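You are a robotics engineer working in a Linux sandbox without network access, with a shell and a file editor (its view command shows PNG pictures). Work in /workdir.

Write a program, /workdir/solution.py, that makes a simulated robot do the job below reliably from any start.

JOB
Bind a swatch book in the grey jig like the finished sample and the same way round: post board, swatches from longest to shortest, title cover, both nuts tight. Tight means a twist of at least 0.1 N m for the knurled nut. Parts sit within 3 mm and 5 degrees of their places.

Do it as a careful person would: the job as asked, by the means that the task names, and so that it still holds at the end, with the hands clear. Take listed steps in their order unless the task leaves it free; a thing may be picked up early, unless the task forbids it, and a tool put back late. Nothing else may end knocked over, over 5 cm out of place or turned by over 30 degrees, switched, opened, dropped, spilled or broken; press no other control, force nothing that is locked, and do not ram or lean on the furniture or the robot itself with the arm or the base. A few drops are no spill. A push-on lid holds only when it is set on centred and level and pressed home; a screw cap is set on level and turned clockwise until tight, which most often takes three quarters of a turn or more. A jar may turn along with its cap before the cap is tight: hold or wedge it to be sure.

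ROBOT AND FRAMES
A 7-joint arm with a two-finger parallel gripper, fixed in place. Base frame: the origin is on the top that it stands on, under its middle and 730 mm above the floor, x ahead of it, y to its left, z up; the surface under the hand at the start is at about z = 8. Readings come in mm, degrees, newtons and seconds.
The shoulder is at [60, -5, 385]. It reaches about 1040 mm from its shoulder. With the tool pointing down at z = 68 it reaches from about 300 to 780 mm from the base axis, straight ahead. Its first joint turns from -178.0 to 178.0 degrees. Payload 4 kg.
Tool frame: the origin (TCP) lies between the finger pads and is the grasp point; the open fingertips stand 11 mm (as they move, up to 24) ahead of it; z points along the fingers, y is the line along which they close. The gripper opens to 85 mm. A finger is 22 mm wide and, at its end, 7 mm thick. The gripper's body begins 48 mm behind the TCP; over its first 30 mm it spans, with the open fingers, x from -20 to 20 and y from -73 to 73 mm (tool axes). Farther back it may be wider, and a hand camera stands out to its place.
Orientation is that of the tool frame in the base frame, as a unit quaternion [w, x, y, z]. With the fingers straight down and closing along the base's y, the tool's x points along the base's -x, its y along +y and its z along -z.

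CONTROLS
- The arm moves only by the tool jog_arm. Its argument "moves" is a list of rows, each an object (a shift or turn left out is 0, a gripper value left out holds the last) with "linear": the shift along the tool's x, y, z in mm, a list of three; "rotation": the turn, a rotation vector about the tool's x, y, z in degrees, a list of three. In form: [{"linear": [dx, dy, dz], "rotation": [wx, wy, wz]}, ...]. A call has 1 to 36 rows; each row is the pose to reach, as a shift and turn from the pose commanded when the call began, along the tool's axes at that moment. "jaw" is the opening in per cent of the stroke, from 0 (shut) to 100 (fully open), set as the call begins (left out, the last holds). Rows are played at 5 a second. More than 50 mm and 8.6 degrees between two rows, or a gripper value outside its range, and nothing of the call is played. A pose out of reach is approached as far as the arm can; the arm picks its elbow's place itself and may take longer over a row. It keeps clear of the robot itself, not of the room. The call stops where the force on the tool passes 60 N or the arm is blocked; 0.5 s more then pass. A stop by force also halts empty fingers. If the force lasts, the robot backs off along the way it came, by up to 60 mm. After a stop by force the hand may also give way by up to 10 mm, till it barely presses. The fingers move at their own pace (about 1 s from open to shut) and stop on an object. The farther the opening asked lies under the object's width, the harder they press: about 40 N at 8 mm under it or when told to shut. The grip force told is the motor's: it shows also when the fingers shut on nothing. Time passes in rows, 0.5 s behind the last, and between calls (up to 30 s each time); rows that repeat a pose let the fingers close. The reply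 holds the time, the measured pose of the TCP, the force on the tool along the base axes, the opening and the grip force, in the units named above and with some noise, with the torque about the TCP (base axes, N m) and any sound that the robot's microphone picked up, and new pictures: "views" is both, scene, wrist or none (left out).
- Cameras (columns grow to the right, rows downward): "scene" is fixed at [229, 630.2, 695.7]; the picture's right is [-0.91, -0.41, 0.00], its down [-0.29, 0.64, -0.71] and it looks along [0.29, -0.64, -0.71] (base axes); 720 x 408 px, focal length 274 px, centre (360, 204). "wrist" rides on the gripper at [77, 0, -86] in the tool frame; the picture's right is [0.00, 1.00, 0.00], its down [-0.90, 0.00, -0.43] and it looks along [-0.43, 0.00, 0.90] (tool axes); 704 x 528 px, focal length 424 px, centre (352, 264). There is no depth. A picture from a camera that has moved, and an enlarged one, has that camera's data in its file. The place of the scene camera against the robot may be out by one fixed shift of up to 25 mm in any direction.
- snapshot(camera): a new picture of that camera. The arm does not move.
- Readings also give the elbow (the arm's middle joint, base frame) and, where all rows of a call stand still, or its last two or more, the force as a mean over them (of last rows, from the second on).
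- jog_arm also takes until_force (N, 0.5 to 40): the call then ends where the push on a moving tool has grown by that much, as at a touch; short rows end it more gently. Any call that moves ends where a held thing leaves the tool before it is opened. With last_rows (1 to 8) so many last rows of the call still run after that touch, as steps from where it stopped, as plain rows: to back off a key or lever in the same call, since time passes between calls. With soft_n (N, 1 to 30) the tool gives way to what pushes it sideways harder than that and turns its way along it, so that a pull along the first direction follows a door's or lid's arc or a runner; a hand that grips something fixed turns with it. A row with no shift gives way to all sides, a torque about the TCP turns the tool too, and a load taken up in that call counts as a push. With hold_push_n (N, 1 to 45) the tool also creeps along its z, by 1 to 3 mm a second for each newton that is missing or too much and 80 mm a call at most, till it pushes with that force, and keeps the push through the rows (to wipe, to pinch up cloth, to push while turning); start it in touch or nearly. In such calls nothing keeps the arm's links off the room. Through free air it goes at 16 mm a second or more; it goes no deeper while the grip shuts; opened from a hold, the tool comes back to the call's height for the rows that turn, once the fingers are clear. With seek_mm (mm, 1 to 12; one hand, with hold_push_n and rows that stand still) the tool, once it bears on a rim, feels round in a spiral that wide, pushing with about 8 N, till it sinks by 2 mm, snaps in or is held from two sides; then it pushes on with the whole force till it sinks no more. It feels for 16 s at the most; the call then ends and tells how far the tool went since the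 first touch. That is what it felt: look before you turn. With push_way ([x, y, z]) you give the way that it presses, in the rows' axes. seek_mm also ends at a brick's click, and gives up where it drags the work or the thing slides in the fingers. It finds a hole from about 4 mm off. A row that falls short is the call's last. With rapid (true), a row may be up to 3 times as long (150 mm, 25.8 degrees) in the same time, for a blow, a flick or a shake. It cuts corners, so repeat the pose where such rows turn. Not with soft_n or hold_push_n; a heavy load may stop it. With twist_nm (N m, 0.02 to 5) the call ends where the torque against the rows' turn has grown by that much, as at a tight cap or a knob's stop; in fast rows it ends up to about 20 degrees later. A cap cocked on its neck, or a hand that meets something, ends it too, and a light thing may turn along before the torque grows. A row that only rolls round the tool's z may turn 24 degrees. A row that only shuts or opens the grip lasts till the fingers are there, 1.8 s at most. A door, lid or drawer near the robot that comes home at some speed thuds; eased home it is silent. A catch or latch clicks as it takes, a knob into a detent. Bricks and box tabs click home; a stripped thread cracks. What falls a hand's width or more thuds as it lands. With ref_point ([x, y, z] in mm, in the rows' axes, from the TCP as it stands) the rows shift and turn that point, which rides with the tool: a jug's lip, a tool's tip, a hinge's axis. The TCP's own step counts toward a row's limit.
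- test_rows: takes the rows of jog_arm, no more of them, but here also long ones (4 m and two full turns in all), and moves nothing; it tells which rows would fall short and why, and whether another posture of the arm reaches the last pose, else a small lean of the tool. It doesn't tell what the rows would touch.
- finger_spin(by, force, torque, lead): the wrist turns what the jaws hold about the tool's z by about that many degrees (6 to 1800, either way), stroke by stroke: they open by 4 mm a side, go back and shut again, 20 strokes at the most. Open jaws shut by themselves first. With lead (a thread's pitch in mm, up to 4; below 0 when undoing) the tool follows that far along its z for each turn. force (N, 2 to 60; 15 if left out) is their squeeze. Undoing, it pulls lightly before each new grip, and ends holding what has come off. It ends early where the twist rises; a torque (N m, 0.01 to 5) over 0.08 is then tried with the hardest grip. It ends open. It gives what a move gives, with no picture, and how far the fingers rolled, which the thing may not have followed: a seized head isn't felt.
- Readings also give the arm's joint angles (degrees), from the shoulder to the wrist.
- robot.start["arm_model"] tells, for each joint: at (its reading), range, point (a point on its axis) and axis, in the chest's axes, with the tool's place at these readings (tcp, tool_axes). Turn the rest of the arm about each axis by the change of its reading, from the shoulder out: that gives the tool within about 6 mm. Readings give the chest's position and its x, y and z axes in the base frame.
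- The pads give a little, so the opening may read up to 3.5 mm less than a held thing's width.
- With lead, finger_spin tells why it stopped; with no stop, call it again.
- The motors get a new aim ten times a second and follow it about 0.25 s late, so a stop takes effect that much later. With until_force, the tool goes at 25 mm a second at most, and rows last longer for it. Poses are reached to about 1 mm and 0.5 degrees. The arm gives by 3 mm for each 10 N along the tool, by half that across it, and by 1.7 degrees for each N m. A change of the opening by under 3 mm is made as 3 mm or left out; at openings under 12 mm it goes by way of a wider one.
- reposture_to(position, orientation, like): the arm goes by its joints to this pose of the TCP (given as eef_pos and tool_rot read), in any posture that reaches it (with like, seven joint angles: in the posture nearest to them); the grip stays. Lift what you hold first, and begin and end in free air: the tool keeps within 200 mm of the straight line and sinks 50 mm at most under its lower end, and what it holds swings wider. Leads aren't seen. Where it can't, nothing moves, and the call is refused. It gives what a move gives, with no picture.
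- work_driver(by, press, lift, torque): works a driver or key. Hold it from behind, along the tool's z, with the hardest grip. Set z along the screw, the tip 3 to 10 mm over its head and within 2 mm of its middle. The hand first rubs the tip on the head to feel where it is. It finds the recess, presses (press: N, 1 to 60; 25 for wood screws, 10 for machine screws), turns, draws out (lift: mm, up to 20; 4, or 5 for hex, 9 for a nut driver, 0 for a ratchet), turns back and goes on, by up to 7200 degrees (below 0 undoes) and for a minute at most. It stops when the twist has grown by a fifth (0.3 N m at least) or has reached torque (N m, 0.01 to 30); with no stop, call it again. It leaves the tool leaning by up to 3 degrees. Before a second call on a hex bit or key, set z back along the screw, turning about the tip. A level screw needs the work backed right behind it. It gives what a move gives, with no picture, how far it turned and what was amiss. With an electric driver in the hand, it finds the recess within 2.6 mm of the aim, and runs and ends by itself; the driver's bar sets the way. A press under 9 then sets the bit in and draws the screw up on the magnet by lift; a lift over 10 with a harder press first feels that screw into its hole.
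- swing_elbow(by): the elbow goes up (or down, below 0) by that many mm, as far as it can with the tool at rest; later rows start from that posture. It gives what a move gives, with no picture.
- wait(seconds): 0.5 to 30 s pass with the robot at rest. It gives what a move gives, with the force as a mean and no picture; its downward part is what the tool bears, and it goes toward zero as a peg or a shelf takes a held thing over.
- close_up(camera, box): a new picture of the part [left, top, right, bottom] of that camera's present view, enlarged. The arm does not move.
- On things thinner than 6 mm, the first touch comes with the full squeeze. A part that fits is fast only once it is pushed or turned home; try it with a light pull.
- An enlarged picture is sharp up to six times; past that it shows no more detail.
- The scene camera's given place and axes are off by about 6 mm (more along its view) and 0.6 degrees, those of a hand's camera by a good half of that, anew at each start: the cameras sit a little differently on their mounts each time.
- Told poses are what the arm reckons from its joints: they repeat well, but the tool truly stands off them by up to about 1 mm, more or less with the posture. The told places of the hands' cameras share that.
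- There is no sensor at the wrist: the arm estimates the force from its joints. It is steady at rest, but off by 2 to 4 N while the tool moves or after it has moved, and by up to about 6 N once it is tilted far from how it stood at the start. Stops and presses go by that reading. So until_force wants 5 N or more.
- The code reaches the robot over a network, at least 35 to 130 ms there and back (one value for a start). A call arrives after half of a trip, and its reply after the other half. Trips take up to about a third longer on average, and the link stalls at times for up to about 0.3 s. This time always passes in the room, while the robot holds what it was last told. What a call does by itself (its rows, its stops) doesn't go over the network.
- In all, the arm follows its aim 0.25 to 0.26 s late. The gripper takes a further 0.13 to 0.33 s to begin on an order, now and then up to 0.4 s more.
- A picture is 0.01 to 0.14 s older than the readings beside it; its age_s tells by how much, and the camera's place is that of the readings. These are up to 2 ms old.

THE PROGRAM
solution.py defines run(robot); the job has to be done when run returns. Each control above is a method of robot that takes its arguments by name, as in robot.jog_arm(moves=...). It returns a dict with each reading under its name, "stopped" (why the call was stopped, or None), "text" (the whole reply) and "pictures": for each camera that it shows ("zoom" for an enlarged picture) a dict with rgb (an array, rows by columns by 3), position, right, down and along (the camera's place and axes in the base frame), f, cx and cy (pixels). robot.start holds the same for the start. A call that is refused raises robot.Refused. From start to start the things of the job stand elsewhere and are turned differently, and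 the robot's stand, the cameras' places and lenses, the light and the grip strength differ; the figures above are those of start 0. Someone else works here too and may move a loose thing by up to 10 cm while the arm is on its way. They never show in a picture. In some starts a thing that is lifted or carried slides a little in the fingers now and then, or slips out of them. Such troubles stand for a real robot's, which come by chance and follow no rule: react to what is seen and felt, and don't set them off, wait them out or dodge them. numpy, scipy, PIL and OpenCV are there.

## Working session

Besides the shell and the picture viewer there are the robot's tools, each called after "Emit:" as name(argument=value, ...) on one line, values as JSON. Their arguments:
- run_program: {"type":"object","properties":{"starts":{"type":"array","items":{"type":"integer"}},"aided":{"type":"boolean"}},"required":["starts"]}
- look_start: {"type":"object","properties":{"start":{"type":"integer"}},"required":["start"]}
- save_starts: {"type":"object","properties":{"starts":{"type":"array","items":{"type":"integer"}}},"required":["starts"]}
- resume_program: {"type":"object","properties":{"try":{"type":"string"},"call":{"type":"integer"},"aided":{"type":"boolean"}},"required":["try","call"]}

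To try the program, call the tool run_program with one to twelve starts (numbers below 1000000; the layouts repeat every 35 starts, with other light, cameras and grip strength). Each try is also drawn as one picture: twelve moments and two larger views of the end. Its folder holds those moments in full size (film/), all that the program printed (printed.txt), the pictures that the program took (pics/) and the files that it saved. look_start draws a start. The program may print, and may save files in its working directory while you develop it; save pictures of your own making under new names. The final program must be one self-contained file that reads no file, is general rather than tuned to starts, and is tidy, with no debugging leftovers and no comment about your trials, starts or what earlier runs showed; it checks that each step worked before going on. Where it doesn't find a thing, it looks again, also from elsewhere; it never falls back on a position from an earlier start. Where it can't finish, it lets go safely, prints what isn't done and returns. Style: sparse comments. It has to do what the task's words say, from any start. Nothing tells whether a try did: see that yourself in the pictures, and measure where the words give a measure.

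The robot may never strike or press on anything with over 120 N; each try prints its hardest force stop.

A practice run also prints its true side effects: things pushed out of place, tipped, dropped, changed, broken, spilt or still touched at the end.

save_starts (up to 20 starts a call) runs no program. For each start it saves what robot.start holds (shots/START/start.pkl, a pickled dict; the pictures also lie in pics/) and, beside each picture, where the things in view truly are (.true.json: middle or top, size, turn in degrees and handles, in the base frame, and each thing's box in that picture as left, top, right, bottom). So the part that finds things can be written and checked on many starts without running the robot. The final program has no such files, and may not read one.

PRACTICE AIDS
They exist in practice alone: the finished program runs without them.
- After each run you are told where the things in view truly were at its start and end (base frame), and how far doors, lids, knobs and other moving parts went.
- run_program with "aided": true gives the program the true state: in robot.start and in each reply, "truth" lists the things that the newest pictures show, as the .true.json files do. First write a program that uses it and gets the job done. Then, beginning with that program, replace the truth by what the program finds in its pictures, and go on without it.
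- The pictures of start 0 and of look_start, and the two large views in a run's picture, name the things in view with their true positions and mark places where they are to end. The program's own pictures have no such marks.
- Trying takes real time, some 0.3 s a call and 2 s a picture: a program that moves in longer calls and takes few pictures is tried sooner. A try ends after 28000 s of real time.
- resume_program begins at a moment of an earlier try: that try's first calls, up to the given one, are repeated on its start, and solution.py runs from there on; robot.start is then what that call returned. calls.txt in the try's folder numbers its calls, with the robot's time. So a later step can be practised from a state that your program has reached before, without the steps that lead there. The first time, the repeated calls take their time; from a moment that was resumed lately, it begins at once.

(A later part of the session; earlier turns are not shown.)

```bash
cd /workdir; cat src/d_find.py
```

```text
# ---------------------------------------------------------------- finding things

FAIR = 0.45
GOOD = 0.7


class Plan:
    """A view laid out flat in square cells at the level z, to try a pattern at every place."""

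    def __init__(self, view, centre, radius, z, cell, border, solids=()):
        self.view, self.cell, self.z = view, cell, z
        self.border = int(border / cell) + 2
        coarse = grid(*[c + np.linspace(-radius, radius, 41) for c in centre[:2]], [z])
        coarse = coarse[view.shows(coarse) & (norm(coarse - view.eye, axis=1) < 3 * (view.eye[2] - z))]
        coarse = coarse if len(coarse) else np.array([centre])
        margin = self.border * cell + radius / 20
        axes = [np.arange(low - margin, high + margin + cell, cell)
                for low, high in zip(coarse.min(0)[:2], coarse.max(0)[:2])]
        self.places = grid(*axes, [0]).reshape(len(axes[0]), len(axes[1]), 3)
        self.blur = max(0.3, 0.35 * cell * view.focal / norm(view.eye - (*centre[:2], z)) - 0.2)
        self.shown = self.lay(view.clear_of(solids), z) > 0.99

    def lay(self, image, z):
        return self.view.sample(cv2.GaussianBlur(image, (0, 0), self.blur), self.view.project(self.places + z * UP))

    def layer(self, image, z=None, unseen=0.45):
        return np.where(self.shown, self.lay(image, self.z if z is None else z), np.float32(unseen))

    def edge_layers(self):
        """Evidence of an edge for each of twelve directions of its normal."""
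        signal = self.lay(self.view.signal, self.z)
        dx, dy = (cv2.Sobel(signal, cv2.CV_32F, *order, scale=0.25) for order in ((0, 1), (1, 0)))
        xx, yy, xy = (dx * dx).sum(2), (dy * dy).sum(2), (dx * dy).sum(2)
        power = xx + yy + 1e-3
        strength = power / (power + max(9.0, 3 * self.view.noise) ** 2)
        strength *= (power / cv2.dilate(power, np.ones((3, 3)))) ** 0.15
        sound = cv2.erode(self.shown.astype(np.uint8), np.ones((3, 3))) > 0
        layers = []
        for angle in np.radians(np.arange(12) * 15.0):
            c, s = float(np.cos(angle)), float(np.sin(angle))
            share = (c * c * xx + s * s * yy + 2 * c * s * xy) / power
            layers.append(np.where(sound, strength * share ** 6, np.float32(0.4)))
        return layers

    def at(self, layer, point=(0, 0)):
        i, j = (self.border + int(round(p / self.cell)) for p in point[:2])
        rows, columns = np.array(layer.shape[:2]) - 2 * self.border
        return layer[i:i + rows, j:j + columns]

    def mean(self, layer, points):
        return sum(self.at(layer, p) for p in points) / np.float32(len(points))

    def best(self, score_at, yaws, count, least, spacing=12.0):
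        """The best places as (x, y, yaw, score)."""
        top = chosen = None
        for yaw in yaws:
            score = score_at(yaw)
            if top is None:
                top, chosen = score, np.full(score.shape, float(yaw))
            else:
                chosen[score > top] = yaw
                top = np.maximum(top, score)
        places, found = self.at(self.places)[..., :2], []
        while len(found) < count and top.max() > least:
            index = np.unravel_index(top.argmax(), top.shape)
            found.append((*places[index], chosen[index], float(top[index])))
            top[norm(places - places[index], axis=2) < spacing] = 0
        return found


def outlines(view, name, size, centre, radius, z, solids, slack=0):
    """Places where the view shows a rectangle of that size in the named thing's colour."""
    half = np.array(size) / 2
    plan = Plan(view, centre, radius, z, 2.0, norm(half), solids)
    edges = [cv2.dilate(layer, np.ones((1 + 2 * slack,) * 2)) for layer in plan.edge_layers()]
    colour = plan.layer(cv2.blur(likeness(view.colours, name), (3, 3)))
    sides = [(grid([s * half[0]], np.linspace(-0.85, 0.85, 7) * half[1], [0]), 0) for s in (1, -1)]
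    sides += [(grid(np.linspace(-0.92, 0.92, 11) * half[0], [s * half[1]], [0]), 90) for s in (1, -1)]
    inside = grid(np.linspace(-0.85, 0.85, 6) * half[0], np.linspace(-0.75, 0.75, 3) * half[1], [0])

    def score_at(yaw):
        R = turn("z", yaw).T
        score = plan.mean(colour, inside @ R) ** 2
        for points, normal in sides:
            score *= 0.1 + plan.mean(edges[int(round((yaw + normal) / 15)) % 12], points @ R)
        return score

    return plan.best(score_at, np.arange(0, 180, 3), 4, 0.012)


def share(views, name, points, solids=()):
    """How well the colour at these points suits the thing named."""
    values = [v.sample(likeness(v.colours, name), v.project(points))[v.shows(points, solids)] for v in views]
    return float(np.concatenate(values).sum() / (sum(map(len, values)) + 1))


# How far a fitted pose may stray, as firmness of its shifts and turns.
LYING = firmness((20, 20, 1.5), (0.5, 0.3, 10))
ASKEW = firmness((20, 20, 6.0), (8, 5, 10))
GRIPPED = firmness((3, 0.3, 0.8), (0.2, 1.0, 0.3))
SLID = firmness((20, 2, 6), (4, 15, 4))


class PlateFit(Fit):
    def __init__(self, name, guess, views, prior, error, solids=()):
        super().__init__(SHAPES[name], guess, views, prior, error, solids)
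        length, thickness = PLATES[name]
        self.quality = 0.0
        if min(self.count("left", "right"), self.count("head", "tail"), self.count("hole", "post")) >= 10:
            sides = [self.score(tag) if self.count(tag) > 8 else 0.45 for tag in ("head", "tail", "left", "right")]
            face = grid(np.linspace(HEAD - length + 5, HEAD - 5, 12), [-24, -21, -9, 24], [thickness])
            colour = share(views, name, apply(self.pose, face), solids)
            self.quality = np.prod(np.array(sides) + 0.05) ** 0.25 * np.sqrt((self.score("hole", "post") + 0.05) * colour)
        if self.quality > 0.3: note("plate", name, show(self.pose), round(self.quality, 2), [round(self.score(t), 2) for t in ("head", "tail", "left", "right", "hole", "post")], round(colour, 2))  #D


def refit_plate(name, guess, view, firm, loose, solids=()):
    """Fits a plate near guess, and lets it stray farther only where that fits clearly better."""
    best = PlateFit(name, guess, [view], firm, 1.5, solids)
    for error in (2.0, 5.0, 9.0):
        if best.quality < 0.8:
            fit = PlateFit(name, guess, [view], loose, error, solids)
            best = fit if fit.quality > max(best.quality + 0.06, 0.55) else best
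    return best


def find_plate(name, views, centre, radius, solids, askew=False, z=REST_TOP, roll=0.0):
    """The best fit of a plate, sought in the first view and fitted to all, or None."""
    length, thickness = PLATES[name]
    middle = frame((length / 2 - HEAD, 0, 0))
    about = inv(middle) @ flat(0, 0, 0, 180) @ middle
    rivals = [other for other in SWATCHES if abs(PLATES[other][0] - length) == 10]
    prior = ASKEW if askew else LYING
    best = None
    size = (length, WIDTH * np.cos(np.radians(roll)))
    found = outlines(views[0], name, size, centre, radius, z + thickness, solids, 2 * askew)
    for guess in [frame((x, y, z), turn("z", yaw) @ turn("x", a)) for x, y, yaw, _ in found for a in {roll, -roll}]:
        T = Fit(SHAPES[name], guess @ middle, views, prior, 5.0 if askew else 2.5, solids).pose
        for guess in (T, T @ about):
            fit = PlateFit(name, guess, views, prior, 2.0, solids)
            if fit.quality > (best.quality if best else FAIR) and all(
                    PlateFit(other, fit.pose, views, prior, 2.0, solids).quality < fit.quality for other in rivals):
                best = fit
        if best and best.quality > GOOD:
            break
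    return best


class JigFit(Fit):
    def __init__(self, guess, views, solids, error):
        super().__init__(JIG, levelled(guess, 0), views, firmness((20, 20, 0.7), (0.15, 0.1, 10)), error, solids)
        self.quality = np.sqrt(self.score("plate") * self.score("stop")) * (self.count("stop") > 30)


def refit_jig(guess, views, solids):
    """The jig's edges lie close together, so a fit may settle a few mm off: it is begun from several places."""
    shifts = [(x, 0, 0) for x in (0, -3, 3, -6, 6, -9, 9)] + [(0, y, 0) for y in (-4, 4, -8, 8)]
    return max((JigFit(guess @ frame(shift), views, solids, 1.5) for shift in shifts), key=lambda fit: fit.quality)


def find_jig(views, centre, radius, solids):
    best, pose = 0.42, None
    for view in views:
        for x, y, yaw, _ in outlines(view, "jig", (196, 79), centre, radius, JIG_TOP, solids):
            fit = refit_jig(JigFit(flat(x, y, 0, yaw), views, solids, 3.0).pose, views, solids)
            note("jig", show(fit.pose), round(_, 3), round(fit.score("plate"), 2), round(fit.score("stop"), 2))  #D
            if fit.quality > best and fit.count("stop") > 100 and abs(fit.pose[2, 3]) < 2.5:
                best, pose = fit.quality, fit.pose
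            if best > 0.6:
                return pose
    return pose


def find_sample(views, centre, radius):
    """Finds the sample by the row of coloured swatch ends behind its cover."""
    view = views[0]
    plan = Plan(view, centre, radius, SAMPLE_BASE + 20, 2.5, 125)
    stripes = []
    for name in (*SWATCHES, COVER):
        length, thickness = PLATES[name]
        along = [-40, -15, 15, 40] if name == COVER else [HEAD - length + 3, HEAD - length + 7]
        layer = plan.layer(likeness(view.colours, name), SAMPLE_BASE + LEVEL[name] + thickness, 0.3)
        stripes.append((layer, grid(along, [-21, 0, 21], [0])))

    def score_at(yaw):
        R = turn("z", yaw).T
        return np.prod([0.15 + plan.mean(layer, points @ R) for layer, points in stripes], 0) ** (1 / len(stripes))

    for x, y, yaw, _ in plan.best(score_at, np.arange(0, 360, 6), 1, 0.55):
        fit = Fit(BOOKS[COVER], flat(x, y, SAMPLE_BASE, yaw), views, firmness((8, 8, 1), (0.2, 0.2, 6)), 4.0)
        note("sample", show(fit.pose), round(_, 2), round(fit.score(), 2))  #D
        return fit.pose
    return None


def find_ledge(views, centre, beyond):
    """Boxes for the longest raised straight edge that lies outside the points given, as of a sill."""
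    rays, eyes = [], []
    for view in views:
        lines = cv2.createLineSegmentDetector().detect(np.clip(view.signal[..., 0], 0, 255).astype(np.uint8))[0]
        for ends in [] if lines is None else lines.reshape(-1, 2, 2):
            ray = np.c_[(ends - view.centre) / view.focal, (1, 1)] @ view.pose[:3, :3].T
            if norm(ends[0] - ends[1]) > 60 and ray[:, 2].max() < -0.3 and view.sample(view.room, ends.mean(0)) > 2:
                rays.append(ray / ray[:, 2:])
                eyes.append(view.eye)
    rays, eyes = np.reshape(rays, (-1, 2, 3)), np.reshape(eyes, (-1, 1, 3))
    best, solids = 600.0, []
    for z in np.arange(12.0, 120.0, 2.0):
        ends = (eyes + rays * (z - eyes[..., 2:]) - centre)[..., :2]
        lengths = norm(ends[:, 1] - ends[:, 0], axis=1)
        for a, b in ends[lengths > 150]:
            normal = unit(b - a)[::-1] * (1, -1)
            normal *= np.sign(normal @ a)
            weights = lengths * np.clip(1 - (abs((ends - a) @ normal).max(1) / 3) ** 2, 0, 1)
            if (weights.sum() > best and normal @ a < 450 and np.ptp(eyes[weights > 0], axis=0).max() > 50
                    and ((beyond - centre)[:, :2] @ normal).max() < normal @ a):
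                T = flat(*(centre[:2] + a), 0, np.degrees(np.arctan2(normal[1], normal[0])))
                best = weights.sum()
                solids = [(T, (-1, -2e3, z - 2), (500, 2e3, z + 40)), (T, (90, -2e3, 0), (500, 2e3, 900))]
    return solids


UPRIGHT = firmness((6, 6, 0.6), 0.1)
ON_SIDE = firmness((0.6, 6, 6), (12, 0.1, 0.1))
LEANING = firmness(6, (15, 15, 0.1))


def knurling(view, T):
    """How clearly the side of a nut at T shows ridges along its axis, from 0 to 1."""
    eye = apply(inv(T), view.eye)
    arc = ring(NUT_R, 90)
    arc = arc[(int(np.degrees(np.arctan2(eye[1], eye[0])) / 4) + np.arange(-13, 14)) % 90]
    light = view.sample(view.signal[..., 0], view.project(apply(T, arc[:, None] + grid([0], [0], range(-3, 4)))))
    across, along = (abs(np.diff(light, axis=k)).mean() for k in (0, 1))
    return float(ramp(across / (along + 1), 0.7, 1.8))


def facing(view, T):
    """How squarely the upper face of a nut at T looks at the camera, from -1 to 1."""
    return unit(apply(inv(T), view.eye))[2]


def plain(view, T):
    """Whether the upper face of a nut at T would be of one colour, as lettering is not."""
    face = np.vstack([ring(radius, 24) for radius in (5.3, 6.6, 7.9)]) + NUT_H / 2 * UP
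    colours = view.sample(view.signal, view.project(apply(T, face)))
    usual = np.median(colours, 0)
    return np.percentile(norm(colours - usual, axis=1), 75) < 0.19 * (usual[0] + 20)


class NutFit(Fit):
    def __init__(self, guess, views, prior, error, solids=()):
        super().__init__(NUT, guess, views, prior, error, solids)
        square, signs = facing(views[0], self.pose), [0.0]
        if abs(square) > 0.25 and self.count("hole") >= 10:
            face = apply(self.pose, ring(6.5, 16) + np.sign(square) * NUT_H / 2 * UP)
            signs.append(np.sqrt(self.score("hole")) * (0.85 + 0.15 * share(views, "brass", face, solids)))
        if abs(square) < 0.55 and self.count("post") >= 10:
            brass = ramp(share(views, "brass", apply(self.pose, ring(7.0, 24)), solids), 0.0, 0.5)
            signs.append(np.sqrt(self.score("post")) * brass * (0.4 + 0.6 * knurling(views[0], self.pose)))
        self.quality = np.sqrt(self.score("rim")) * max(signs) * (self.count("rim") >= 16)
        if self.quality > 0.4: note("nut", show(self.pose), round(self.quality, 2), round(self.score("rim"), 2), np.round(signs, 2))  #D


def refit_nut(guess, view, firm, loose, solids=()):
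    best = NutFit(guess, [view], firm, 1.5, solids)
    for error in (1.5, 3.0, 5.0):
        if best.quality < 0.85:
            fit = NutFit(guess, [view], loose, error, solids)
            best = fit if fit.quality > max(best.quality + 0.06, FAIR) and apart(guess, fit.pose)[0] < 15 else best
    return best


def refit_loose_nut(guess, view, solids=()):
    if tilt_of(guess) < 70:
        return refit_nut(guess, view, UPRIGHT, LEANING, solids)
    # A fit may lock onto a ridge, and the nut may have rolled.
    fits = [NutFit(guess @ frame((0, y, 0)), [view], ON_SIDE, 1.5, solids) for y in (0, -2, 2, -4, 4, -7, 7)]
    return max(fits, key=lambda fit: fit.quality)


def find_nuts(view, centre, radius, solids, level=0.0, leaning=False):
    """Fits of the nuts that lie face up at that level."""
    plan = Plan(view, centre, radius, level + NUT_H, 1.0, 16, solids)
    edges = [cv2.dilate(layer, np.ones((1 + 2 * leaning,) * 2)) for layer in plan.edge_layers()]
    light = plan.layer(view.colours[2], unseen=0.0)
    brass = plan.layer(cv2.dilate(likeness(view.colours, "brass"), np.ones((3, 3))), unseen=0.0)

    def round_edge(size):
        return sum(plan.at(edges[k % 12], p) for k, p in enumerate(ring(size, 24))) / 24

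    def score_at(_):
        face = plan.mean(light, ring(6.5, 12))
        darker = ramp((face - plan.mean(light, ring(1.2, 4))) / (face + 0.02), 0.0, 0.3)
        tint = np.maximum(plan.mean(brass, ring(6.5, 12)), 0.7 * ramp(face, 0.85, 1.0))
        return round_edge(NUT_R) * round_edge(HOLE_R + 0.3) ** 0.5 * darker ** 0.5 * tint

    found = []
    for x, y, _, _ in plan.best(score_at, [0], 6, 0.2):
        leans = [turn("z", yaw) @ turn("y", 25) for yaw in range(0, 360, 60)] if leaning else [np.eye(3)]
        fits = [NutFit(frame((x, y, level + NUT_H), R) @ frame(-NUT_H / 2 * UP), [view],
                       LEANING if leaning else UPRIGHT, 1.5, solids) for R in leans]
        found.append(max(fits, key=lambda fit: fit.quality))
    return [fit for fit in found if (fit.quality > 0.65 and plain(view, fit.pose) if leaning else fit.quality > 0.55)]


def find_tipped_nuts(view, centre, radius, solids, level=0.0):
    """Fits of the nuts that lie on their side at that level."""
    plan = Plan(view, centre, radius, level + NUT_R, 1.5, 20, solids)
    brass = likeness(view.colours, "brass")
    light = view.signal[..., 0]
    ridged = ramp(cv2.blur(abs(light - cv2.GaussianBlur(light, (0, 0), 1.5)), (5, 5)), 2.0, 7.0)
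    brass, ridged = plan.layer(brass, unseen=0.0), plan.layer(ridged, unseen=0.0)
    inside = np.vstack([ring(2.0, 4), ring(5.0, 10)])

    def score_at(_):
        return plan.mean(brass, inside) * plan.mean(ridged, inside) * (1 - 0.8 * plan.mean(brass, ring(17, 16)))

    found = []
    for x, y, _, _ in plan.best(score_at, [0], 5, 0.2, 16.0):
        fits = [NutFit(frame((x, y, level + NUT_R), turn("z", yaw) @ turn("y", 90)), [view], ON_SIDE, 2.5, solids)
                for yaw in range(0, 180, 15)]
        found.append(refit_loose_nut(max(fits, key=lambda fit: fit.quality).pose, view, solids))
    return [fit for fit in found if fit.quality > GOOD]
```

```bash
cd /workdir; cat src/e_arm.py
```

```text
# ---------------------------------------------------------------- the arm

STROKE = 85.2
PITCH = 1.0
WRIST = 309.5
ELBOW_UP = np.array([0.0, 25.0, 0.0, 90.0, 0.0, 60.0, 0.0])


def down(yaw, pitch=0.0):
    """Fingers down and leaning out by pitch, with the camera on the side that yaw points to."""
    return turn("z", yaw) @ turn("y", -pitch) @ np.diag([1.0, -1.0, -1.0])


def heading(T):
    """The yaw of a tool pose, as down() takes it."""
    return np.degrees(np.arctan2(T[0, 1], -T[1, 1]))


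def lean_of(T):
    """The pitch of a tool pose, as down() takes it."""
    way = turn("z", -heading(T)) @ T[:3, 2]
    return np.degrees(np.arctan2(way[0], -way[2]))


def raised(T, by):
    return frame(by * UP) @ T


def backed(T, by):
    return T @ frame(-by * UP)


def between(A, B, t):
    return nudged(A, t * offset(A, B))


class Arm:
    def __init__(self, robot):
        self.robot = robot
        self.read(robot.start)
        self.aim = self.pose
        self.shoulder = np.array(robot.start["chest position"]) + robot.start["arm_model"]["point"][1]
        self.mounts = [inv(self.pose) @ camera_frame(robot.start["pictures"]["wrist"])]
        self.camera = Camera(self.mounts[0])
        self.ledge = []

    def read(self, reply):
        w, x, y, z = reply["tool_rot"]
        self.pose = frame(reply["eef_pos"], Rotation.from_quat([x, y, z, w]).as_matrix())
        self.reply = reply
        self.opening = float(reply["width"])
        self.force = np.array(reply.get("mean force") or reply["force"], float)
        self.joints = np.array(reply["joint angles"], float)

    def bearing(self, point):
        return np.degrees(np.arctan2(point[1] - self.shoulder[1], point[0] - self.shoulder[0]))

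    def roll_of(self, T):
        return wrap(heading(T) - self.bearing(T[:3, 3]))

    def strain(self, *poses):
        """Zero where the arm is at ease, and over one where it may fall short or touch the wall."""
        worst = 0.0
        for T in poses:
            wrist, roll = backed(T, WRIST)[:3, 3] - self.shoulder, self.roll_of(T)
            outward = wrist[:2] @ unit(T[:2, 3] - self.shoulder[:2])
            worst = max(worst, (275 - outward) / 22, (norm(wrist) - 685) / 32, (abs(roll) - 110) / 40)
            for wall, _, _ in self.ledge[:1]:
                # The elbow swings against the hand's roll.
                elbow = 0.6 * wrist + np.clip(1.3 * roll, -80, 80) * unit(np.cross(wrist, UP))
                edge = wall[:3, 0] @ (wall[:3, 3] - self.shoulder)
                worst = max(worst, (max(wall[:3, 0] @ wrist, wall[:3, 0] @ elbow + 65) - edge + 10) / 30)
        return worst

    def play(self, poses, **options):
        rows = [offset(self.aim, T) for T in poses]
        self.read(self.robot.jog_arm(
            moves=[{"linear": r[:3].tolist(), "rotation": np.degrees(r[3:]).tolist()} for r in rows], **options))
        if not self.reply["stopped"]:
            self.aim = poses[-1]
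            return True
        # The aim stays on the rows' line, however far the arm gives.
        line = [between(A, B, t) for A, B in zip([self.aim] + poses, poses) for t in np.linspace(0, 1, 9)]
        self.aim = min(line, key=lambda T: norm(offset(T, self.pose) * (1, 1, 1, 50, 50, 50)))
        if apart(self.aim, self.pose)[0] > 3:
            self.aim = self.pose
        return False

    def rows_to(self, goals, step, swing=7.0):
        legs = list(goals)
        # A long roll has to go the way that the last joint allows.
        roll = self.joints[6] + wrap(self.roll_of(self.aim) - self.joints[6])
        needed = self.roll_of(legs[0]) - roll
        if abs(needed) > 120:
            legs = [frame((1 - t) * self.aim[:3, 3] + t * legs[0][:3, 3], turn("z", t * needed) @ self.aim[:3, :3])
                    for t in (1 / 3, 2 / 3)] + legs
        poses = [self.aim]
        for leg in legs:
            start = poses[-1]
            shift, angle = apart(start, leg)
            count = int(max(1, np.ceil(shift / step), np.ceil(angle / swing)))
            poses += [between(start, leg, (k + 1) / count) for k in range(count)]
        return poses[1:]

    def move(self, *goals, step=40.0, swing=7.0, hold=0, opening=None, free=True, **options):
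        """Goes through the goals on straight lines, and checks that it got there."""
        poses = self.rows_to(goals, step, swing)
        poses += poses[-1:] * hold
        jaw = {} if opening is None else {"jaw": float(np.clip(100 * opening / STROKE, 0, 100))}
        while poses:
            count = next((k for k, T in enumerate(poses) if k == 36 or apart(self.aim, T)[1] > 150), len(poses))
            now, poses = poses[:count], poses[count:]
            if not self.play(now, **jaw, **({} if poses else options)):
                raise Trouble(f"the arm stopped: {self.reply['stopped']}")
            shift, angle = apart(self.aim, self.pose)
            if shift > 8 or angle > 4:
                self.aim = self.pose
                raise Trouble("the arm fell short")
        if free and (shift > 2.0 or angle > 1.2):
            self.aim = self.pose

    def feel(self, goal, force=6.0, step=2.0, **options):
        """Goes slowly towards goal; tells whether it touched something on the way."""
        poses = self.rows_to([goal], max(step, apart(self.aim, goal)[0] / 35))
        return not self.play(poses, until_force=force, **options)

    def trimmed(self, T):
        """T, shifted so as to make up for how far the hand now stands beside its aim."""
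        return frame((self.aim - self.pose)[:3, 3] * (1, 1, 0)) @ T

    def holds(self):
        return self.reply["gripper_force"] > 4 and self.opening > 2.5

    def rise(self, height):
        if self.aim[2, 3] < height - 1:
            self.move(raised(self.aim, height - self.aim[2, 3]), step=30)

    def spin(self, by, torque):
        self.read(self.robot.finger_spin(by=by, force=15, torque=torque, lead=PITCH if by > 0 else -PITCH))
        self.aim = self.pose

    def grip(self, opening):
        rows = int(abs(opening - self.opening) / 14) + 3
        self.move(self.aim, hold=rows, opening=opening, free=False)

    def look(self, *goals, **options):
        self.move(*(goals or [self.aim]), hold=3, views="wrist", **options)
        picture = self.reply["pictures"]["wrist"]
        if not self.camera.calibrated:
            self.mounts.append(inv(self.pose) @ camera_frame(picture))
            self.camera.told = nudged(self.mounts[0], np.median([offset(self.mounts[0], T) for T in self.mounts], 0))
        return View(picture, self.opening, self.camera)

    def reposture(self, T):
        x, y, z, w = Rotation.from_matrix(T[:3, :3]).as_quat().tolist()
        like = ELBOW_UP + (self.bearing(T[:3, 3]), 0, 0, 0, 0, 0, self.roll_of(T))
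        self.read(self.robot.reposture_to(position=T[:3, 3].tolist(), orientation=[w, x, y, z], like=like.tolist()))
        self.aim = T if apart(T, self.pose)[0] < 2 else self.pose
```

```bash
cd /workdir; cat src/f_bench.py
```

```text
# ---------------------------------------------------------------- what stands where

TRAVEL = 135.0
WORKSPACE = np.array([520.0, 40.0, 0.0])


def first_found(finder, views):
    """Tries each of the views as the one to search in."""
    for k in range(len(views)):
        found = finder(views[k:] + views[:k])
        if found is not None:
            return found
    return None


class Bench:
    """Finds the things on the table and keeps track of them."""

    def __init__(self, robot):
        self.arm = Arm(robot)
        self.centre = WORKSPACE
        self.sample = self.jig = self.book = self.lost = None
        self.plates = {}
        self.nuts = []
        self.false_nuts = []
        self.bound = []
        self.screwed = {}

    def sample_solids(self):
        return [] if self.sample is None else sample_solids(self.sample)

    def screwed_solids(self):
        return [nut_solid(T) for T in self.screwed.values()]

    def book_solids(self):
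        if not self.bound:
            return []
        shape = BOOKS[self.bound[-1]]
        return shape.solids(self.book) + shape.rod_solids(self.book) + self.screwed_solids()

    def plate_solids(self, but=None):
        return [s for name, T in self.plates.items() if name != but
                for s in SHAPES[name].solids(T) + SHAPES[name].rod_solids(T)]

    def obstacles(self, near, plate=None, nut=None):
        solids = self.sample_solids() + JIG.solids(self.jig) + self.book_solids() + self.plate_solids(plate)
        solids += self.arm.ledge + [nut_solid(T) for T in self.nuts if T is not nut]
        return [s for s in solids if clearance(near[None], [s]) < 200]

    def lookouts(self):
        x, y, _ = self.centre
        spots = [((x - 30, y, 440), 0, 25), ((x + 150, y, 300), 0, 25), ((x, y, 260), 80, 0),
                 ((x - 60, y, 230), 0, 0), ((x, y, 260), -80, 0)]
        return [frame(position, down(yaw, pitch)) for position, yaw, pitch in spots]

    def more_lookouts(self):
        x, y, _ = self.centre
        spots = [((x + 150, y + 110, 240), 20), ((x + 150, y - 110, 240), 20), ((x, y - 110, 240), 10),
                 ((x - 110, y - 110, 240), 0), ((x - 110, y + 130, 240), 0), ((x, y + 130, 240), 10)]
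        poses = [frame(position, down(0, pitch)) for position, pitch in spots]
        return [T for T in poses if self.arm.strain(T) < 1]

    def views_around(self):
        """Pictures from over the place where a thing was lost, then from all over the table."""
        self.arm.rise(TRAVEL)
        poses = self.lookouts()[:2] + self.more_lookouts()
        if self.lost is not None:
            near = [frame((*(self.lost[:2, 3] + (dx, 0)), 230), down(0, 15)) for dx in (-20, -70, 60, 130, -130, 190)]
            poses = [T for T in near if self.arm.strain(T) < 0.8][:2] + poses
        for T in poses:
            yield self.arm.look(T, opening=STROKE)

    def reset_posture(self):
        arm, place = self.arm, WORKSPACE + (-40, 0, 330)
        arm.rise(250)
        with suppress(Trouble):
            arm.move(frame(place, arm.aim[:3, :3]), opening=STROKE)
        arm.reposture(frame(place, down(0)))

    def unwind(self):
        """A wrist that has flipped over has little roll left."""
        if abs(self.arm.joints[4]) > 85:
            self.reset_posture()

    def find_work_area(self):
        arm = self.arm
        x, y, _ = WORKSPACE
        self.reset_posture()
        places = []
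        for side in (0, -150, 150):
            view = arm.look(frame((x - 50, y + side, 460), down(0, 25)))
            self.sample = find_sample([view], WORKSPACE, 560)
            fits = [find_plate(name, [view], WORKSPACE, 560, self.sample_solids()) for name in SWATCHES]
            places += [fit.pose[:3, 3] for fit in fits if fit]
            if len(places) >= 4 and np.ptp(places, axis=0)[0] > 250:
                self.centre = (np.min(places, 0) + np.max(places, 0)) / 2 * (1, 1, 0)
                return view
        raise Trouble("the swatches are not to be seen")

    def calibrate(self, views):
        solids, sightings = self.sample_solids(), []
        for name in SWATCHES:
            best = None
            for view in views:
                fit = find_plate(name, [view], self.centre, 420, solids)
                best = fit if fit and (best is None or fit.quality > best.quality) else best
                if best and best.quality > GOOD:
                    break
            fits = [(v, find_plate(name, [v], best.pose[:3, 3], 70, solids)) for v in views if best]
            sightings += [(name, v, fit.pose) for v, fit in fits if fit and apart(fit.pose, best.pose)[0] < 25]
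        agreement = calibrate(self.arm.camera, sightings, solids) if len(sightings) >= 10 else 0
        say("cal", show(self.arm.camera.correction), agreement, len(sightings))  #D
        if agreement < 0.6:
            raise Trouble("the pictures do not agree with each other")
        self.arm.camera.calibrated = True

    def survey(self):
        self.arm.camera = Camera(self.arm.camera.told)
        views = [self.find_work_area()]
        views = [self.arm.look(T) for T in self.lookouts()] + views
        self.sample = first_found(lambda vs: find_sample(vs, self.centre, 480), views)
        self.calibrate(views)
        for extra in [None, *self.more_lookouts()]:
            views = views if extra is None else [self.arm.look(extra)] + views[:5]
            self.take_stock(views)
            if self.sample is not None and self.jig is not None:
                break
        else:
            raise Trouble("the jig or the sample is not to be seen")
        if self.jig[:3, 0] @ self.sample[:3, 0] < 0:
            self.jig = self.jig @ flat(0, 0, 0, 180)
        self.book = self.jig @ BOARD_IN_JIG
        things = np.array([T[:3, 3] for T in (self.sample, self.jig, *self.plates.values(), *self.nuts)])
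        self.arm.ledge = find_ledge(views, self.jig[:3, 3], things)
        say("ledge", [(show(T), low[2]) for T, low, _ in self.arm.ledge[:1]])  #D
        say("jig", show(self.jig), "sample", show(self.sample), "nuts", [show(T)[:3] for T in self.nuts])  #D
        for name, T in self.plates.items(): say(name, show(T))  #D

    def take_stock(self, views):
        self.sample = first_found(lambda vs: find_sample(vs, self.centre, 480), views)
        for name in PLATES:
            fit = first_found(lambda vs: find_plate(name, vs, self.centre, 450, self.sample_solids(), name == BOARD), views)
            if fit:
                self.plates[name] = fit.pose
        solids = self.sample_solids() + self.plate_solids()
        self.jig = find_jig(views, self.centre, 220, solids)
        for view in views:
            self.note_nuts([fit.pose for fit in find_nuts(view, self.centre, 520, solids)])

    def note_nuts(self, found):
        self.nuts = found + [T for T in self.nuts if all(apart(T, other)[0] > 15 for other in found)]

    def sight_plate(self, name, view, centre, radius):
        best = None
        searches = [(False, REST_TOP, 0), (False, 0.0, 0)] + [(True, z, 0) for z in (REST_TOP, 22.0, 38.0, 54.0)]
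        for askew, z, roll in searches + [(True, 20.0, roll) for roll in (35, 55)]:
            fit = find_plate(name, [view], centre, radius, self.sample_solids(), askew, z, roll)
            if fit and (best is None or fit.quality > best.quality + 0.04):
                best = fit
            if best and best.quality > GOOD and (askew or name != BOARD):
                break
        return best

    def locate_plate(self, name):
        self.lost = self.plates.pop(name, self.lost)
        for view in self.views_around():
            fit = self.sight_plate(name, view, view.eye * (1, 1, 0), 1.1 * view.eye[2])
            if fit:
                self.plates[name] = fit.pose
                return
        raise Trouble(f"the {name} is not to be seen")

    def sight_nuts(self, view, centre, radius):
        """Looks for loose nuts on the table, the jig and the book; tells whether there are any."""
        posts = [(self.book @ frame((*pin, 0)), (-4, -4, BOOK_TOP), (4, 4, POST_TOP)) for pin in PINS]
        fixed = self.sample_solids() + self.screwed_solids() + posts
        book = self.book_solids()
        fits = find_nuts(view, self.book[:3, 3], 55, fixed, JIG_TOP + BOOK_TOP)
        fits += find_tipped_nuts(view, self.book[:3, 3], 55, fixed, JIG_TOP + BOOK_TOP)
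        for x, level in ((-62, 34), (-87, 24), (-112, 14)):
            fits += find_nuts(view, apply(self.book, (x, 0, 0)), 30, fixed, level + JIG_TOP, leaning=True)
        fits = [fit for fit in fits if 0 < clearance(fit.pose[None, :3, 3], book) < 11.5]
        for level in (0.0, REST_TOP):
            fits += find_nuts(view, centre, radius, fixed + book, level)
            fits += find_tipped_nuts(view, centre, radius, fixed + book, level)
        fits += find_nuts(view, centre, radius, fixed + book, REST_TOP, leaning=True)
        found = []
        # Of the fits on one line of sight the best counts, and a flat one on the table is likeliest.
        for fit in sorted(fits, key=lambda fit: 0.06 * (10 < tilt_of(fit.pose) < 70) + fit.pose[2, 3] / 500 - fit.quality):
            place = fit.pose[:3, 3]
            if (norm((place - centre)[:2]) < 1.5 * radius
                    and all(norm(place - other) > 10 for other in self.false_nuts)
                    and all(norm(np.cross(unit(place - view.eye), T[:3, 3] - view.eye)) > 12 for T in found)):
                found.append(fit.pose)
        if self.lost is not None:
            found.sort(key=lambda T: apart(T, self.lost)[0])
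        say("nuts seen", *[show(T) for T in found])  #D
        self.note_nuts(found)
        return bool(found)

    def locate_nut(self):
        for view in self.views_around():
            if self.sight_nuts(view, view.eye * (1, 1, 0), 1.1 * view.eye[2]):
                return
        raise Trouble("no loose nut is to be seen")

    def sight_posts(self, view, solids):
        """The book's frame, such that its posts' tips are where this view has them."""
        top = self.bound[-1]
        whole = Fit(BOOKS[top], self.book, [view], firmness((3, 3, 1.5), (0.3, 0.2, 2)), 1.5, solids)
        if whole.score() < 0.4:
            raise Trouble("the book is not as it was left")
        tips = frame((*PINS.mean(0), POST_TOP))
        rough = levelled(whole.pose @ tips, JIG_TOP + POST_TOP) @ inv(tips)
        posts = Fit(POSTS[top], rough, [view], firmness((3, 3, 0.05), (0.02, 0.02, 0.3)), 1.0, solids)
        say("posts", show(inv(self.book) @ rough), round(whole.score(), 2), show(inv(self.book) @ posts.pose), round(posts.score(), 2), posts.count())  #D
        return levelled(posts.pose, JIG_TOP) if posts.score() > 0.55 and apart(posts.pose, rough)[0] < 1.6 else rough
```

```bash
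cd /workdir; sed -n 1,330p src/g_job.py
```

```text
# ---------------------------------------------------------------- the job

HOVER = 125.0
CARRY = 84.0
TRIES = 10
RECOIL = 2.0
BLOCKED = 40.0
NUT_OPENING = 30.0
NUT_LIFT = 20.0
THREAD_START = POST_TOP - 2.6
TWIST = 0.25
TURNING_LEAN = 45.0
NUDGES = ((0, 0), (0, 0), (-1, 0), (0, 1), (0, -1), (1, 0))


def nut_depth(nut):
    """How far a nut reaches below its middle."""
    tilt = np.radians(tilt_of(nut))
    return NUT_H / 2 * np.cos(tilt) + (NUT_R - 0.2) * np.sin(tilt)


def nut_take(nut, yaw, pitch):
    """The tool's pose for taking a nut, with the fingers' lower corner just above what it lies on."""
    lean = np.sin(np.radians(pitch))
    tip = nut[:3, 3] + turn("z", yaw) @ (11 * lean ** 3, 0, 2.5 + 10 * abs(lean) - nut_depth(nut))
    return backed(frame(tip, down(yaw, pitch)), tip_ahead(2 * NUT_R))


def lowest_finger(grip):
    """How far the fingers stay above the underside of the nut that they hold."""
    return apply(grip, [(x, 0, tip_ahead(2 * NUT_R)) for x in (-11, 11)])[:, 2].min() + NUT_H / 2


def fit_for_post(grip):
    return -34 < lean_of(grip) < 39 and lowest_finger(grip) > -1.0


class Job(Bench):
    def __init__(self, robot):
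        super().__init__(robot)
        self.troubles = (Trouble, robot.Refused)
        self.tight = []
        self.way_back = None
        self.failed = []
        self.round = 0

    def tried(self, take):
        """The drawback of a grip that is like one that failed."""
        return sum(15 for T in self.failed if apart(T, take)[0] < 10 and apart(T, take)[1] < 35)

    def fail(self, take, reason):
        self.failed.append(take)
        raise Trouble(reason)

    def lift(self, by):
        take = self.way_back = self.arm.aim
        self.arm.move(raised(take, 8), raised(take, by), step=15)

    def let_go(self, opening):
        self.way_back = None
        self.arm.grip(opening)
        self.arm.move(raised(self.arm.aim, 15), step=8)

    # ------------------------------------------------------------ flat parts

    def plate_grips(self, name):
        """Grips, each with its drawback. A plate that slopes sideways may be taken with the hand upright."""
        if name == BOARD:
            return [(frame((*PINS[1], 38), down(yaw, pitch)), 0.2 * abs(pitch))
                    for yaw in range(-180, 180, 15) for pitch in (0, -12, 12)]
        slope = np.degrees(np.arcsin(self.plates[name][2, 1]))
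        rolls = -slope * np.array([0, 0.5, 1, 1.3]) if 2.5 < abs(slope) < 25 else [0]
        grips = []
        for shift, pitch, roll in grid([0, 6, -6, 20, -20, 34, -34], range(-40, 41, 4), rolls):
            tip = (HEAD - PLATES[name][0] / 2 + shift, 0, abs(np.sin(np.radians((pitch, roll)))) @ (5, -WIDTH / 2) - 1)
            grips.append((backed(frame(tip, turn("x", roll) @ down(0, pitch)), tip_ahead(WIDTH)),
                          0.1 * abs(pitch) + 0.2 * abs(roll) + 0.05 * abs(shift) + 3 * (abs(shift) > 7)))
        return grips

    def slats(self, view, points, name):
        """The share of the points that lie over a wooden rest, going by the colour beside the plate named."""
        return share([view], "wood", points * (1, 1, 0) + 4 * UP, SHAPES[name].solids(self.plates[name]))

    def choose_grip(self, name, view=None):
        """The best grip, and its drawback."""
        arm, pose = self.arm, self.plates[name]
        goal = raised(self.book, LEVEL[name])
        solids = self.obstacles(pose[:3, 3], plate=name)
        hand = hand_points(30 if name == BOARD else 66)
        tips = grid(np.linspace(-11, 11, 5), [-39, -34, 34, 39], [tip_ahead(WIDTH)])
        swept = grid(np.linspace(-12, 12, 7), [-41, -36, -31, 31, 36, 41], [tip_ahead(WIDTH)])
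        options = []
        for grip, cost in self.plate_grips(name):
            take, put = pose @ grip, goal @ grip
            strain = arm.strain(take, backed(take, HOVER), put, raised(put, 60))
            cost += 8 * strain + 100 * (strain > 1) + 0.01 * (abs(arm.roll_of(take)) + abs(arm.roll_of(put)))
            options.append((cost + self.tried(take), grip))

        def surcharge(grip):
            cost = 4 * np.clip(2 - clearance(apply(pose @ grip, hand), solids), 0, 8)
            if name != BOARD:
                shallow = pose @ raised(grip, PLATES[name][1] - 1.2)
                ends = apply(shallow, tips)
                cost += 2 * max(0, -1 - clearance(apply(pose @ grip, tips), [TABLE]))
                cost += BLOCKED * (clearance(ends, solids + [TABLE]) < -1 or clearance(apply(shallow, hand), solids) < -0.5)
                if view is not None and ends[:, 2].min() < REST_TOP - 1:
                    cost += np.clip(250 * (self.slats(view, apply(shallow, swept), name) - 0.03), 0, BLOCKED)
            return cost

        cost, grip = cheapest(options, surcharge)
        say("grip", name, show(grip), round(cost, 1))  #D
        return grip, cost

    def drag_clear(self, name, view, again):
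        """Draws a plate that cannot be gripped where it lies into the open, under the shut fingers."""
        arm, pose, (length, thickness) = self.arm, self.plates[name], PLATES[name]
        solids = self.obstacles(pose[:3, 3], plate=name)
        middle = apply(pose, (HEAD - length / 2, 0, thickness))
        face = apply(pose, grid(np.linspace(HEAD - length, HEAD, 15), np.linspace(-27, 27, 7), [thickness]))
        sides = np.r_[-47:-30:4, 31:48:4]
        room = apply(levelled(pose, 0), grid(HEAD - length / 2 + np.linspace(-16, 16, 5), sides, [4]))
        downhill = pose[:3, 2] * (1, 1, 0)
        steep = tilt_of(pose) > 25

        def drawback(shift):
            way = np.vstack([face + t * shift for t in (0.25, 0.5, 0.75, 1)])
            end = np.vstack([face * (1, 1, 0) + 2 * UP, room]) + shift
            wood = 80 * self.slats(view, room + shift, name) + 120 * self.slats(view, way[way[:, 2] < 12], name)
            return (10 * max(0, -clearance(way, solids)) + np.clip(10 - clearance(end, solids), 0, 25) + wood
                    + 0.05 * max(0, norm((middle + shift - self.centre)[:2]) - 180))

        shifts = [size * way for size in (25, 40, 60, 85, 110) for way in ring(1.0, 24)]
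        shift = cheapest([(0.06 * norm(s) - (90 if steep else 25) * downhill @ unit(s), s) for s in shifts], drawback)[1]
        # Pressing low spares a rest under the plate, but the fingers slide off a slope unless they press high.
        height_cost = -0.6 if steep or again else 0.5
        options = []
        for along, across, roll, pitch in grid([0, -20, 20], range(-18, 19, 6), range(-90, 91, 30), [0, -15, 15, -30, 30]):
            spot = apply(pose, (HEAD - length / 2 + along, across, thickness))
            T = backed(frame(spot, down(arm.bearing(spot) + roll, pitch)), tip_ahead(0))
            strain = arm.strain(T, frame(shift) @ T, raised(T, 60))
            options.append((0.1 * norm(spot - middle) + height_cost * spot[2] + 0.2 * abs(pitch) + 0.01 * abs(roll)
                            + 6 * strain + 100 * (strain > 1), T))
        hand = hand_points(0)
        T = cheapest(options, lambda T: 4 * np.clip(3 - clearance(apply(T, hand), solids), 0, 10))[1]
        say("drag", show(T), shift)  #D
        arm.move(raised(T, max(arm.aim[2, 3] - T[2, 3], 60)), opening=0, hold=4)
        arm.move(raised(T, 32 if steep else 20))
        if arm.feel(raised(T, -12)):
            way = (T[:3, :3].T @ -UP).tolist()
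            arm.play(arm.rows_to([frame(shift) @ arm.aim], 3.2), hold_push_n=8.0, push_way=way)
            arm.aim = raised(arm.aim, arm.pose[2, 3] - arm.aim[2, 3])
            self.plates[name] = frame(shift) @ pose
        arm.move(raised(arm.aim, 30))
        self.locate_plate(name)

    def approach_plate(self, name):
        """Looks at the plate from above till it lies where it was last seen; returns the grip to take."""
        arm, length, drags = self.arm, PLATES[name][0], 0
        for _ in range(6):
            expected = self.plates[name]
            grip, cost = self.choose_grip(name)
            above = expected @ grip if cost < BLOCKED else frame(expected[:3, 3] + 20 * UP, down(heading(expected @ grip), 10))
            arm.rise(TRAVEL)
            view = arm.look(backed(above, HOVER), opening=66)
            fit = refit_plate(name, expected, view, ASKEW if name == BOARD else LYING, ASKEW, self.sample_solids())
            if fit.quality < GOOD:
                other = self.sight_plate(name, view, apply(expected, (HEAD - length / 2, 0, 0)), 130)
                fit = other if other and other.quality > fit.quality else fit
            if fit.quality < FAIR:
                self.locate_plate(name)
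                continue
            say("hover", name, show(fit.pose), round(fit.quality, 2))  #D
            self.plates[name] = fit.pose
            grip, cost = self.choose_grip(name, view)
            if name != BOARD and (cost >= BLOCKED or len(self.failed) >= 2):
                self.failed = []
                self.drag_clear(name, view, drags % 2)
                drags += 1
            elif apart(fit.pose, expected)[0] < 6 and apart(fit.pose, expected)[1] < 5:
                return grip
        raise Trouble(f"the {name} cannot be reached")

    def pick_plate(self, name):
        """Takes a swatch by its long edges, or the board by its inner post; returns the grip."""
        arm, thickness = self.arm, PLATES[name][1]
        opening, width, gap = (30.0, 2 * POST_R, 38) if name == BOARD else (66.0, WIDTH, 14)
        grip = self.approach_plate(name)
        pose = self.plates[name]
        view = arm.look(backed(pose @ grip, 85), backed(pose @ grip, gap + 9), opening=opening)
        fit = refit_plate(name, pose, view, ASKEW if name == BOARD else LYING, ASKEW)
        say("close", name, show(fit.pose), round(fit.quality, 2))  #D
        if fit.quality < 0.3:
            raise Trouble(f"the {name} has moved")
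        pose = self.plates[name] = fit.pose if tilt_of(fit.pose) > 1 else levelled(fit.pose, fit.pose[2, 3])
        # The fingertips move ahead as they shut, so the open ones feel that much deeper.
        reach = tip_ahead(width) - tip_ahead(opening)
        arm.move(backed(pose @ grip, gap))
        take = arm.trimmed(pose @ grip)
        if arm.feel(backed(take, -reach), step=3.0):
            short = max(0.0, reach - RECOIL - offset(take, arm.aim)[2])
            if short > (10 if name == BOARD else thickness - 0.8):
                self.fail(pose @ grip, f"something is in the way beside the {name}")
            take = backed(take, short)
        arm.move(take, free=False)
        arm.grip(max(0.0, width - 5.5))
        if not arm.holds() or abs(arm.opening - width + 0.8) > 2.5:
            self.fail(pose @ grip, f"the fingers missed the {name}")
        grip = inv(pose) @ arm.pose
        self.lost = self.plates.pop(name)
        self.lift(max(CARRY - pose[2, 3], 30))
        return grip

    def held_plate(self, name, grip, view):
        """The grip as it is now."""
        firm = firmness(1.0, (1, 1, 2)) if name == BOARD else GRIPPED
        loose = firmness(5, 12) if name == BOARD else SLID
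        fit = refit_plate(name, view.tool @ inv(grip), view, firm, loose)
        say("held", name, show(inv(fit.pose) @ view.tool), round(fit.quality, 2))  #D
        if not self.arm.holds() or fit.quality < 0.3:
            raise Trouble(f"the {name} is not properly in the fingers")
        return inv(fit.pose) @ view.tool

    def lay_board(self, grip):
        arm = self.arm
        grip = self.held_plate(BOARD, grip, arm.look(raised(self.book, CARRY - JIG_TOP) @ grip, step=25))
        view = arm.look(raised(self.book, 18) @ grip, step=25)
        grip = self.held_plate(BOARD, grip, view)
        fit = refit_jig(self.jig, [view], SHAPES[BOARD].solids(view.tool @ inv(grip)))
        say("jig", show(fit.pose), fit.quality)  #D
        if fit.quality > 0.5 and apart(fit.pose, self.jig)[0] < (12 if self.round else 3):
            self.jig = levelled(fit.pose if self.round else between(self.jig, fit.pose, 0.5), 0)
            self.book = self.jig @ BOARD_IN_JIG
        arm.move(arm.trimmed(raised(self.book, 10) @ grip), hold=1)
        arm.feel(arm.trimmed(raised(self.book, -1.5) @ grip), step=1.5)
        self.let_go(30)

    def bring_beside(self, name, grip):
        """Carries a plate round the book to its open side; returns the view from there."""
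        x, y, _ = (inv(self.book) @ self.arm.aim @ inv(grip))[:3, 3]
        ends = np.clip(x, -195, PLATES[name][0] + 21)
        way = [(ends, 80)] * bool(y < 80 and ends != x) + [(-30, 80), (-30, 62)]
        poses = [self.book @ frame((*place, CARRY - JIG_TOP)) @ grip for place in way]
        return self.arm.look(*[T for T in poses[:-1] if self.arm.strain(T) < 1], poses[-1], step=30)

    def thread(self, name, grip):
        arm = self.arm
        view = self.bring_beside(name, grip)
        grip = self.held_plate(name, grip, view)
        book = self.sight_posts(view, SHAPES[name].solids(view.tool @ inv(grip)))
        arm.move(raised(book, POST_TOP + 18) @ grip, step=20)
        for dx, dy in NUDGES:
            aim = book @ frame((dx, dy, 0))
            grip = self.held_plate(name, grip, arm.look(raised(aim, POST_TOP + 6) @ grip, step=15))
            arm.move(arm.trimmed(raised(aim, POST_TOP + 3) @ grip), hold=1)
            arm.feel(arm.trimmed(raised(aim, POST_TOP - 6) @ grip), step=1.5)
            view = arm.look(free=False)
            grip = self.held_plate(name, grip, view)
            heights = apply(inv(book) @ view.tool @ inv(grip), np.c_[PINS, (0, 0)])[:, 2]
            say("holes at", heights, show(inv(book) @ view.tool @ inv(grip)))  #D
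            if heights.max() < POST_TOP - 3.2:
                break
            arm.move(raised(arm.aim, 10))
        else:
            raise Trouble(f"the {name} does not go onto the posts")
        self.way_back = None
        self.plates[name] = raised(book, LEVEL[name])
        for force in (6.0, 12.0):
            left = (arm.pose @ inv(grip))[2, 3] - JIG_TOP - LEVEL[name]
            if left > 4 or force == 6:
                arm.feel(raised(arm.aim, -left - 0.5), force, step=2.5)
        say("left", (arm.pose @ inv(grip))[2, 3] - JIG_TOP - LEVEL[name])  #D
        self.let_go(66)

    def press(self, point, level):
        """Pushes on the book with shut fingers."""
        arm = self.arm
        arm.rise(110)
        T = self.book @ frame((*point, level + tip_ahead(0)), down(0))
        arm.move(frame((*T[:2, 3], arm.aim[2, 3]), T[:3, :3]), opening=0, hold=5)
        arm.move(raised(T, POST_TOP + 8 - level))
        arm.feel(raised(T, -2), 12.0)
        say("pressed", arm.pose[2, 3] - T[2, 3])  #D
        arm.rise(110)

    def seated(self, name):
        """Looks whether the plate lies in its place, and presses it home if it hangs."""
        goal = raised(self.book, LEVEL[name])
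        length, thickness = PLATES[name]
        for again in (False, True, True):
            self.arm.rise(100)
            view = self.arm.look(goal @ frame((HEAD - length / 2, 0, 100), down(0, 8)), opening=STROKE)
            fit = refit_plate(name, goal, view, firmness(1.0, 0.5), ASKEW)
            step = offset(goal, fit.pose)
            say("seated", name, show(inv(goal) @ fit.pose), round(fit.quality, 2))  #D
            if fit.quality > FAIR and norm(step[:2]) < 2.2 and step[2] < 1.6 and tilt_of(fit.pose) < 1.8:
                if name == BOARD:
                    self.book = levelled(fit.pose, JIG_TOP)
                return True
            if fit.quality < GOOD:
                fit = self.sight_plate(name, view, goal[:3, 3], 100) or fit
            if fit.quality > FAIR:
                self.plates[name] = fit.pose
                if not self.in_book(name):
                    return False
            elif again:
                self.plates.pop(name, None)
                return False
            self.press((-57, 0) if name == BOARD else (0, -13), LEVEL[name] + thickness)
        return False

    def in_book(self, name):
        pins = apply(inv(self.book) @ self.plates[name], np.c_[PINS, (0, 0)])
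        return norm(pins[:, :2] - PINS, axis=1).max() < 3.5 and pins[:, 2].max() < (8 if name == BOARD else POST_TOP)

    def bind(self, name):
        if name not in self.plates:
            self.locate_plate(name)
        if name == BOARD:
            if not self.in_book(name) or self.round:
                self.lay_board(self.pick_plate(name))
        elif not self.in_book(name):
            self.thread(name, self.pick_plate(name))
        if not self.seated(name):
            raise Trouble(f"the {name} does not lie in its place")
        self.plates.pop(name, None)
        self.bound.append(name)

    # ------------------------------------------------------------ nuts

    def nut_takes(self, nut):
```

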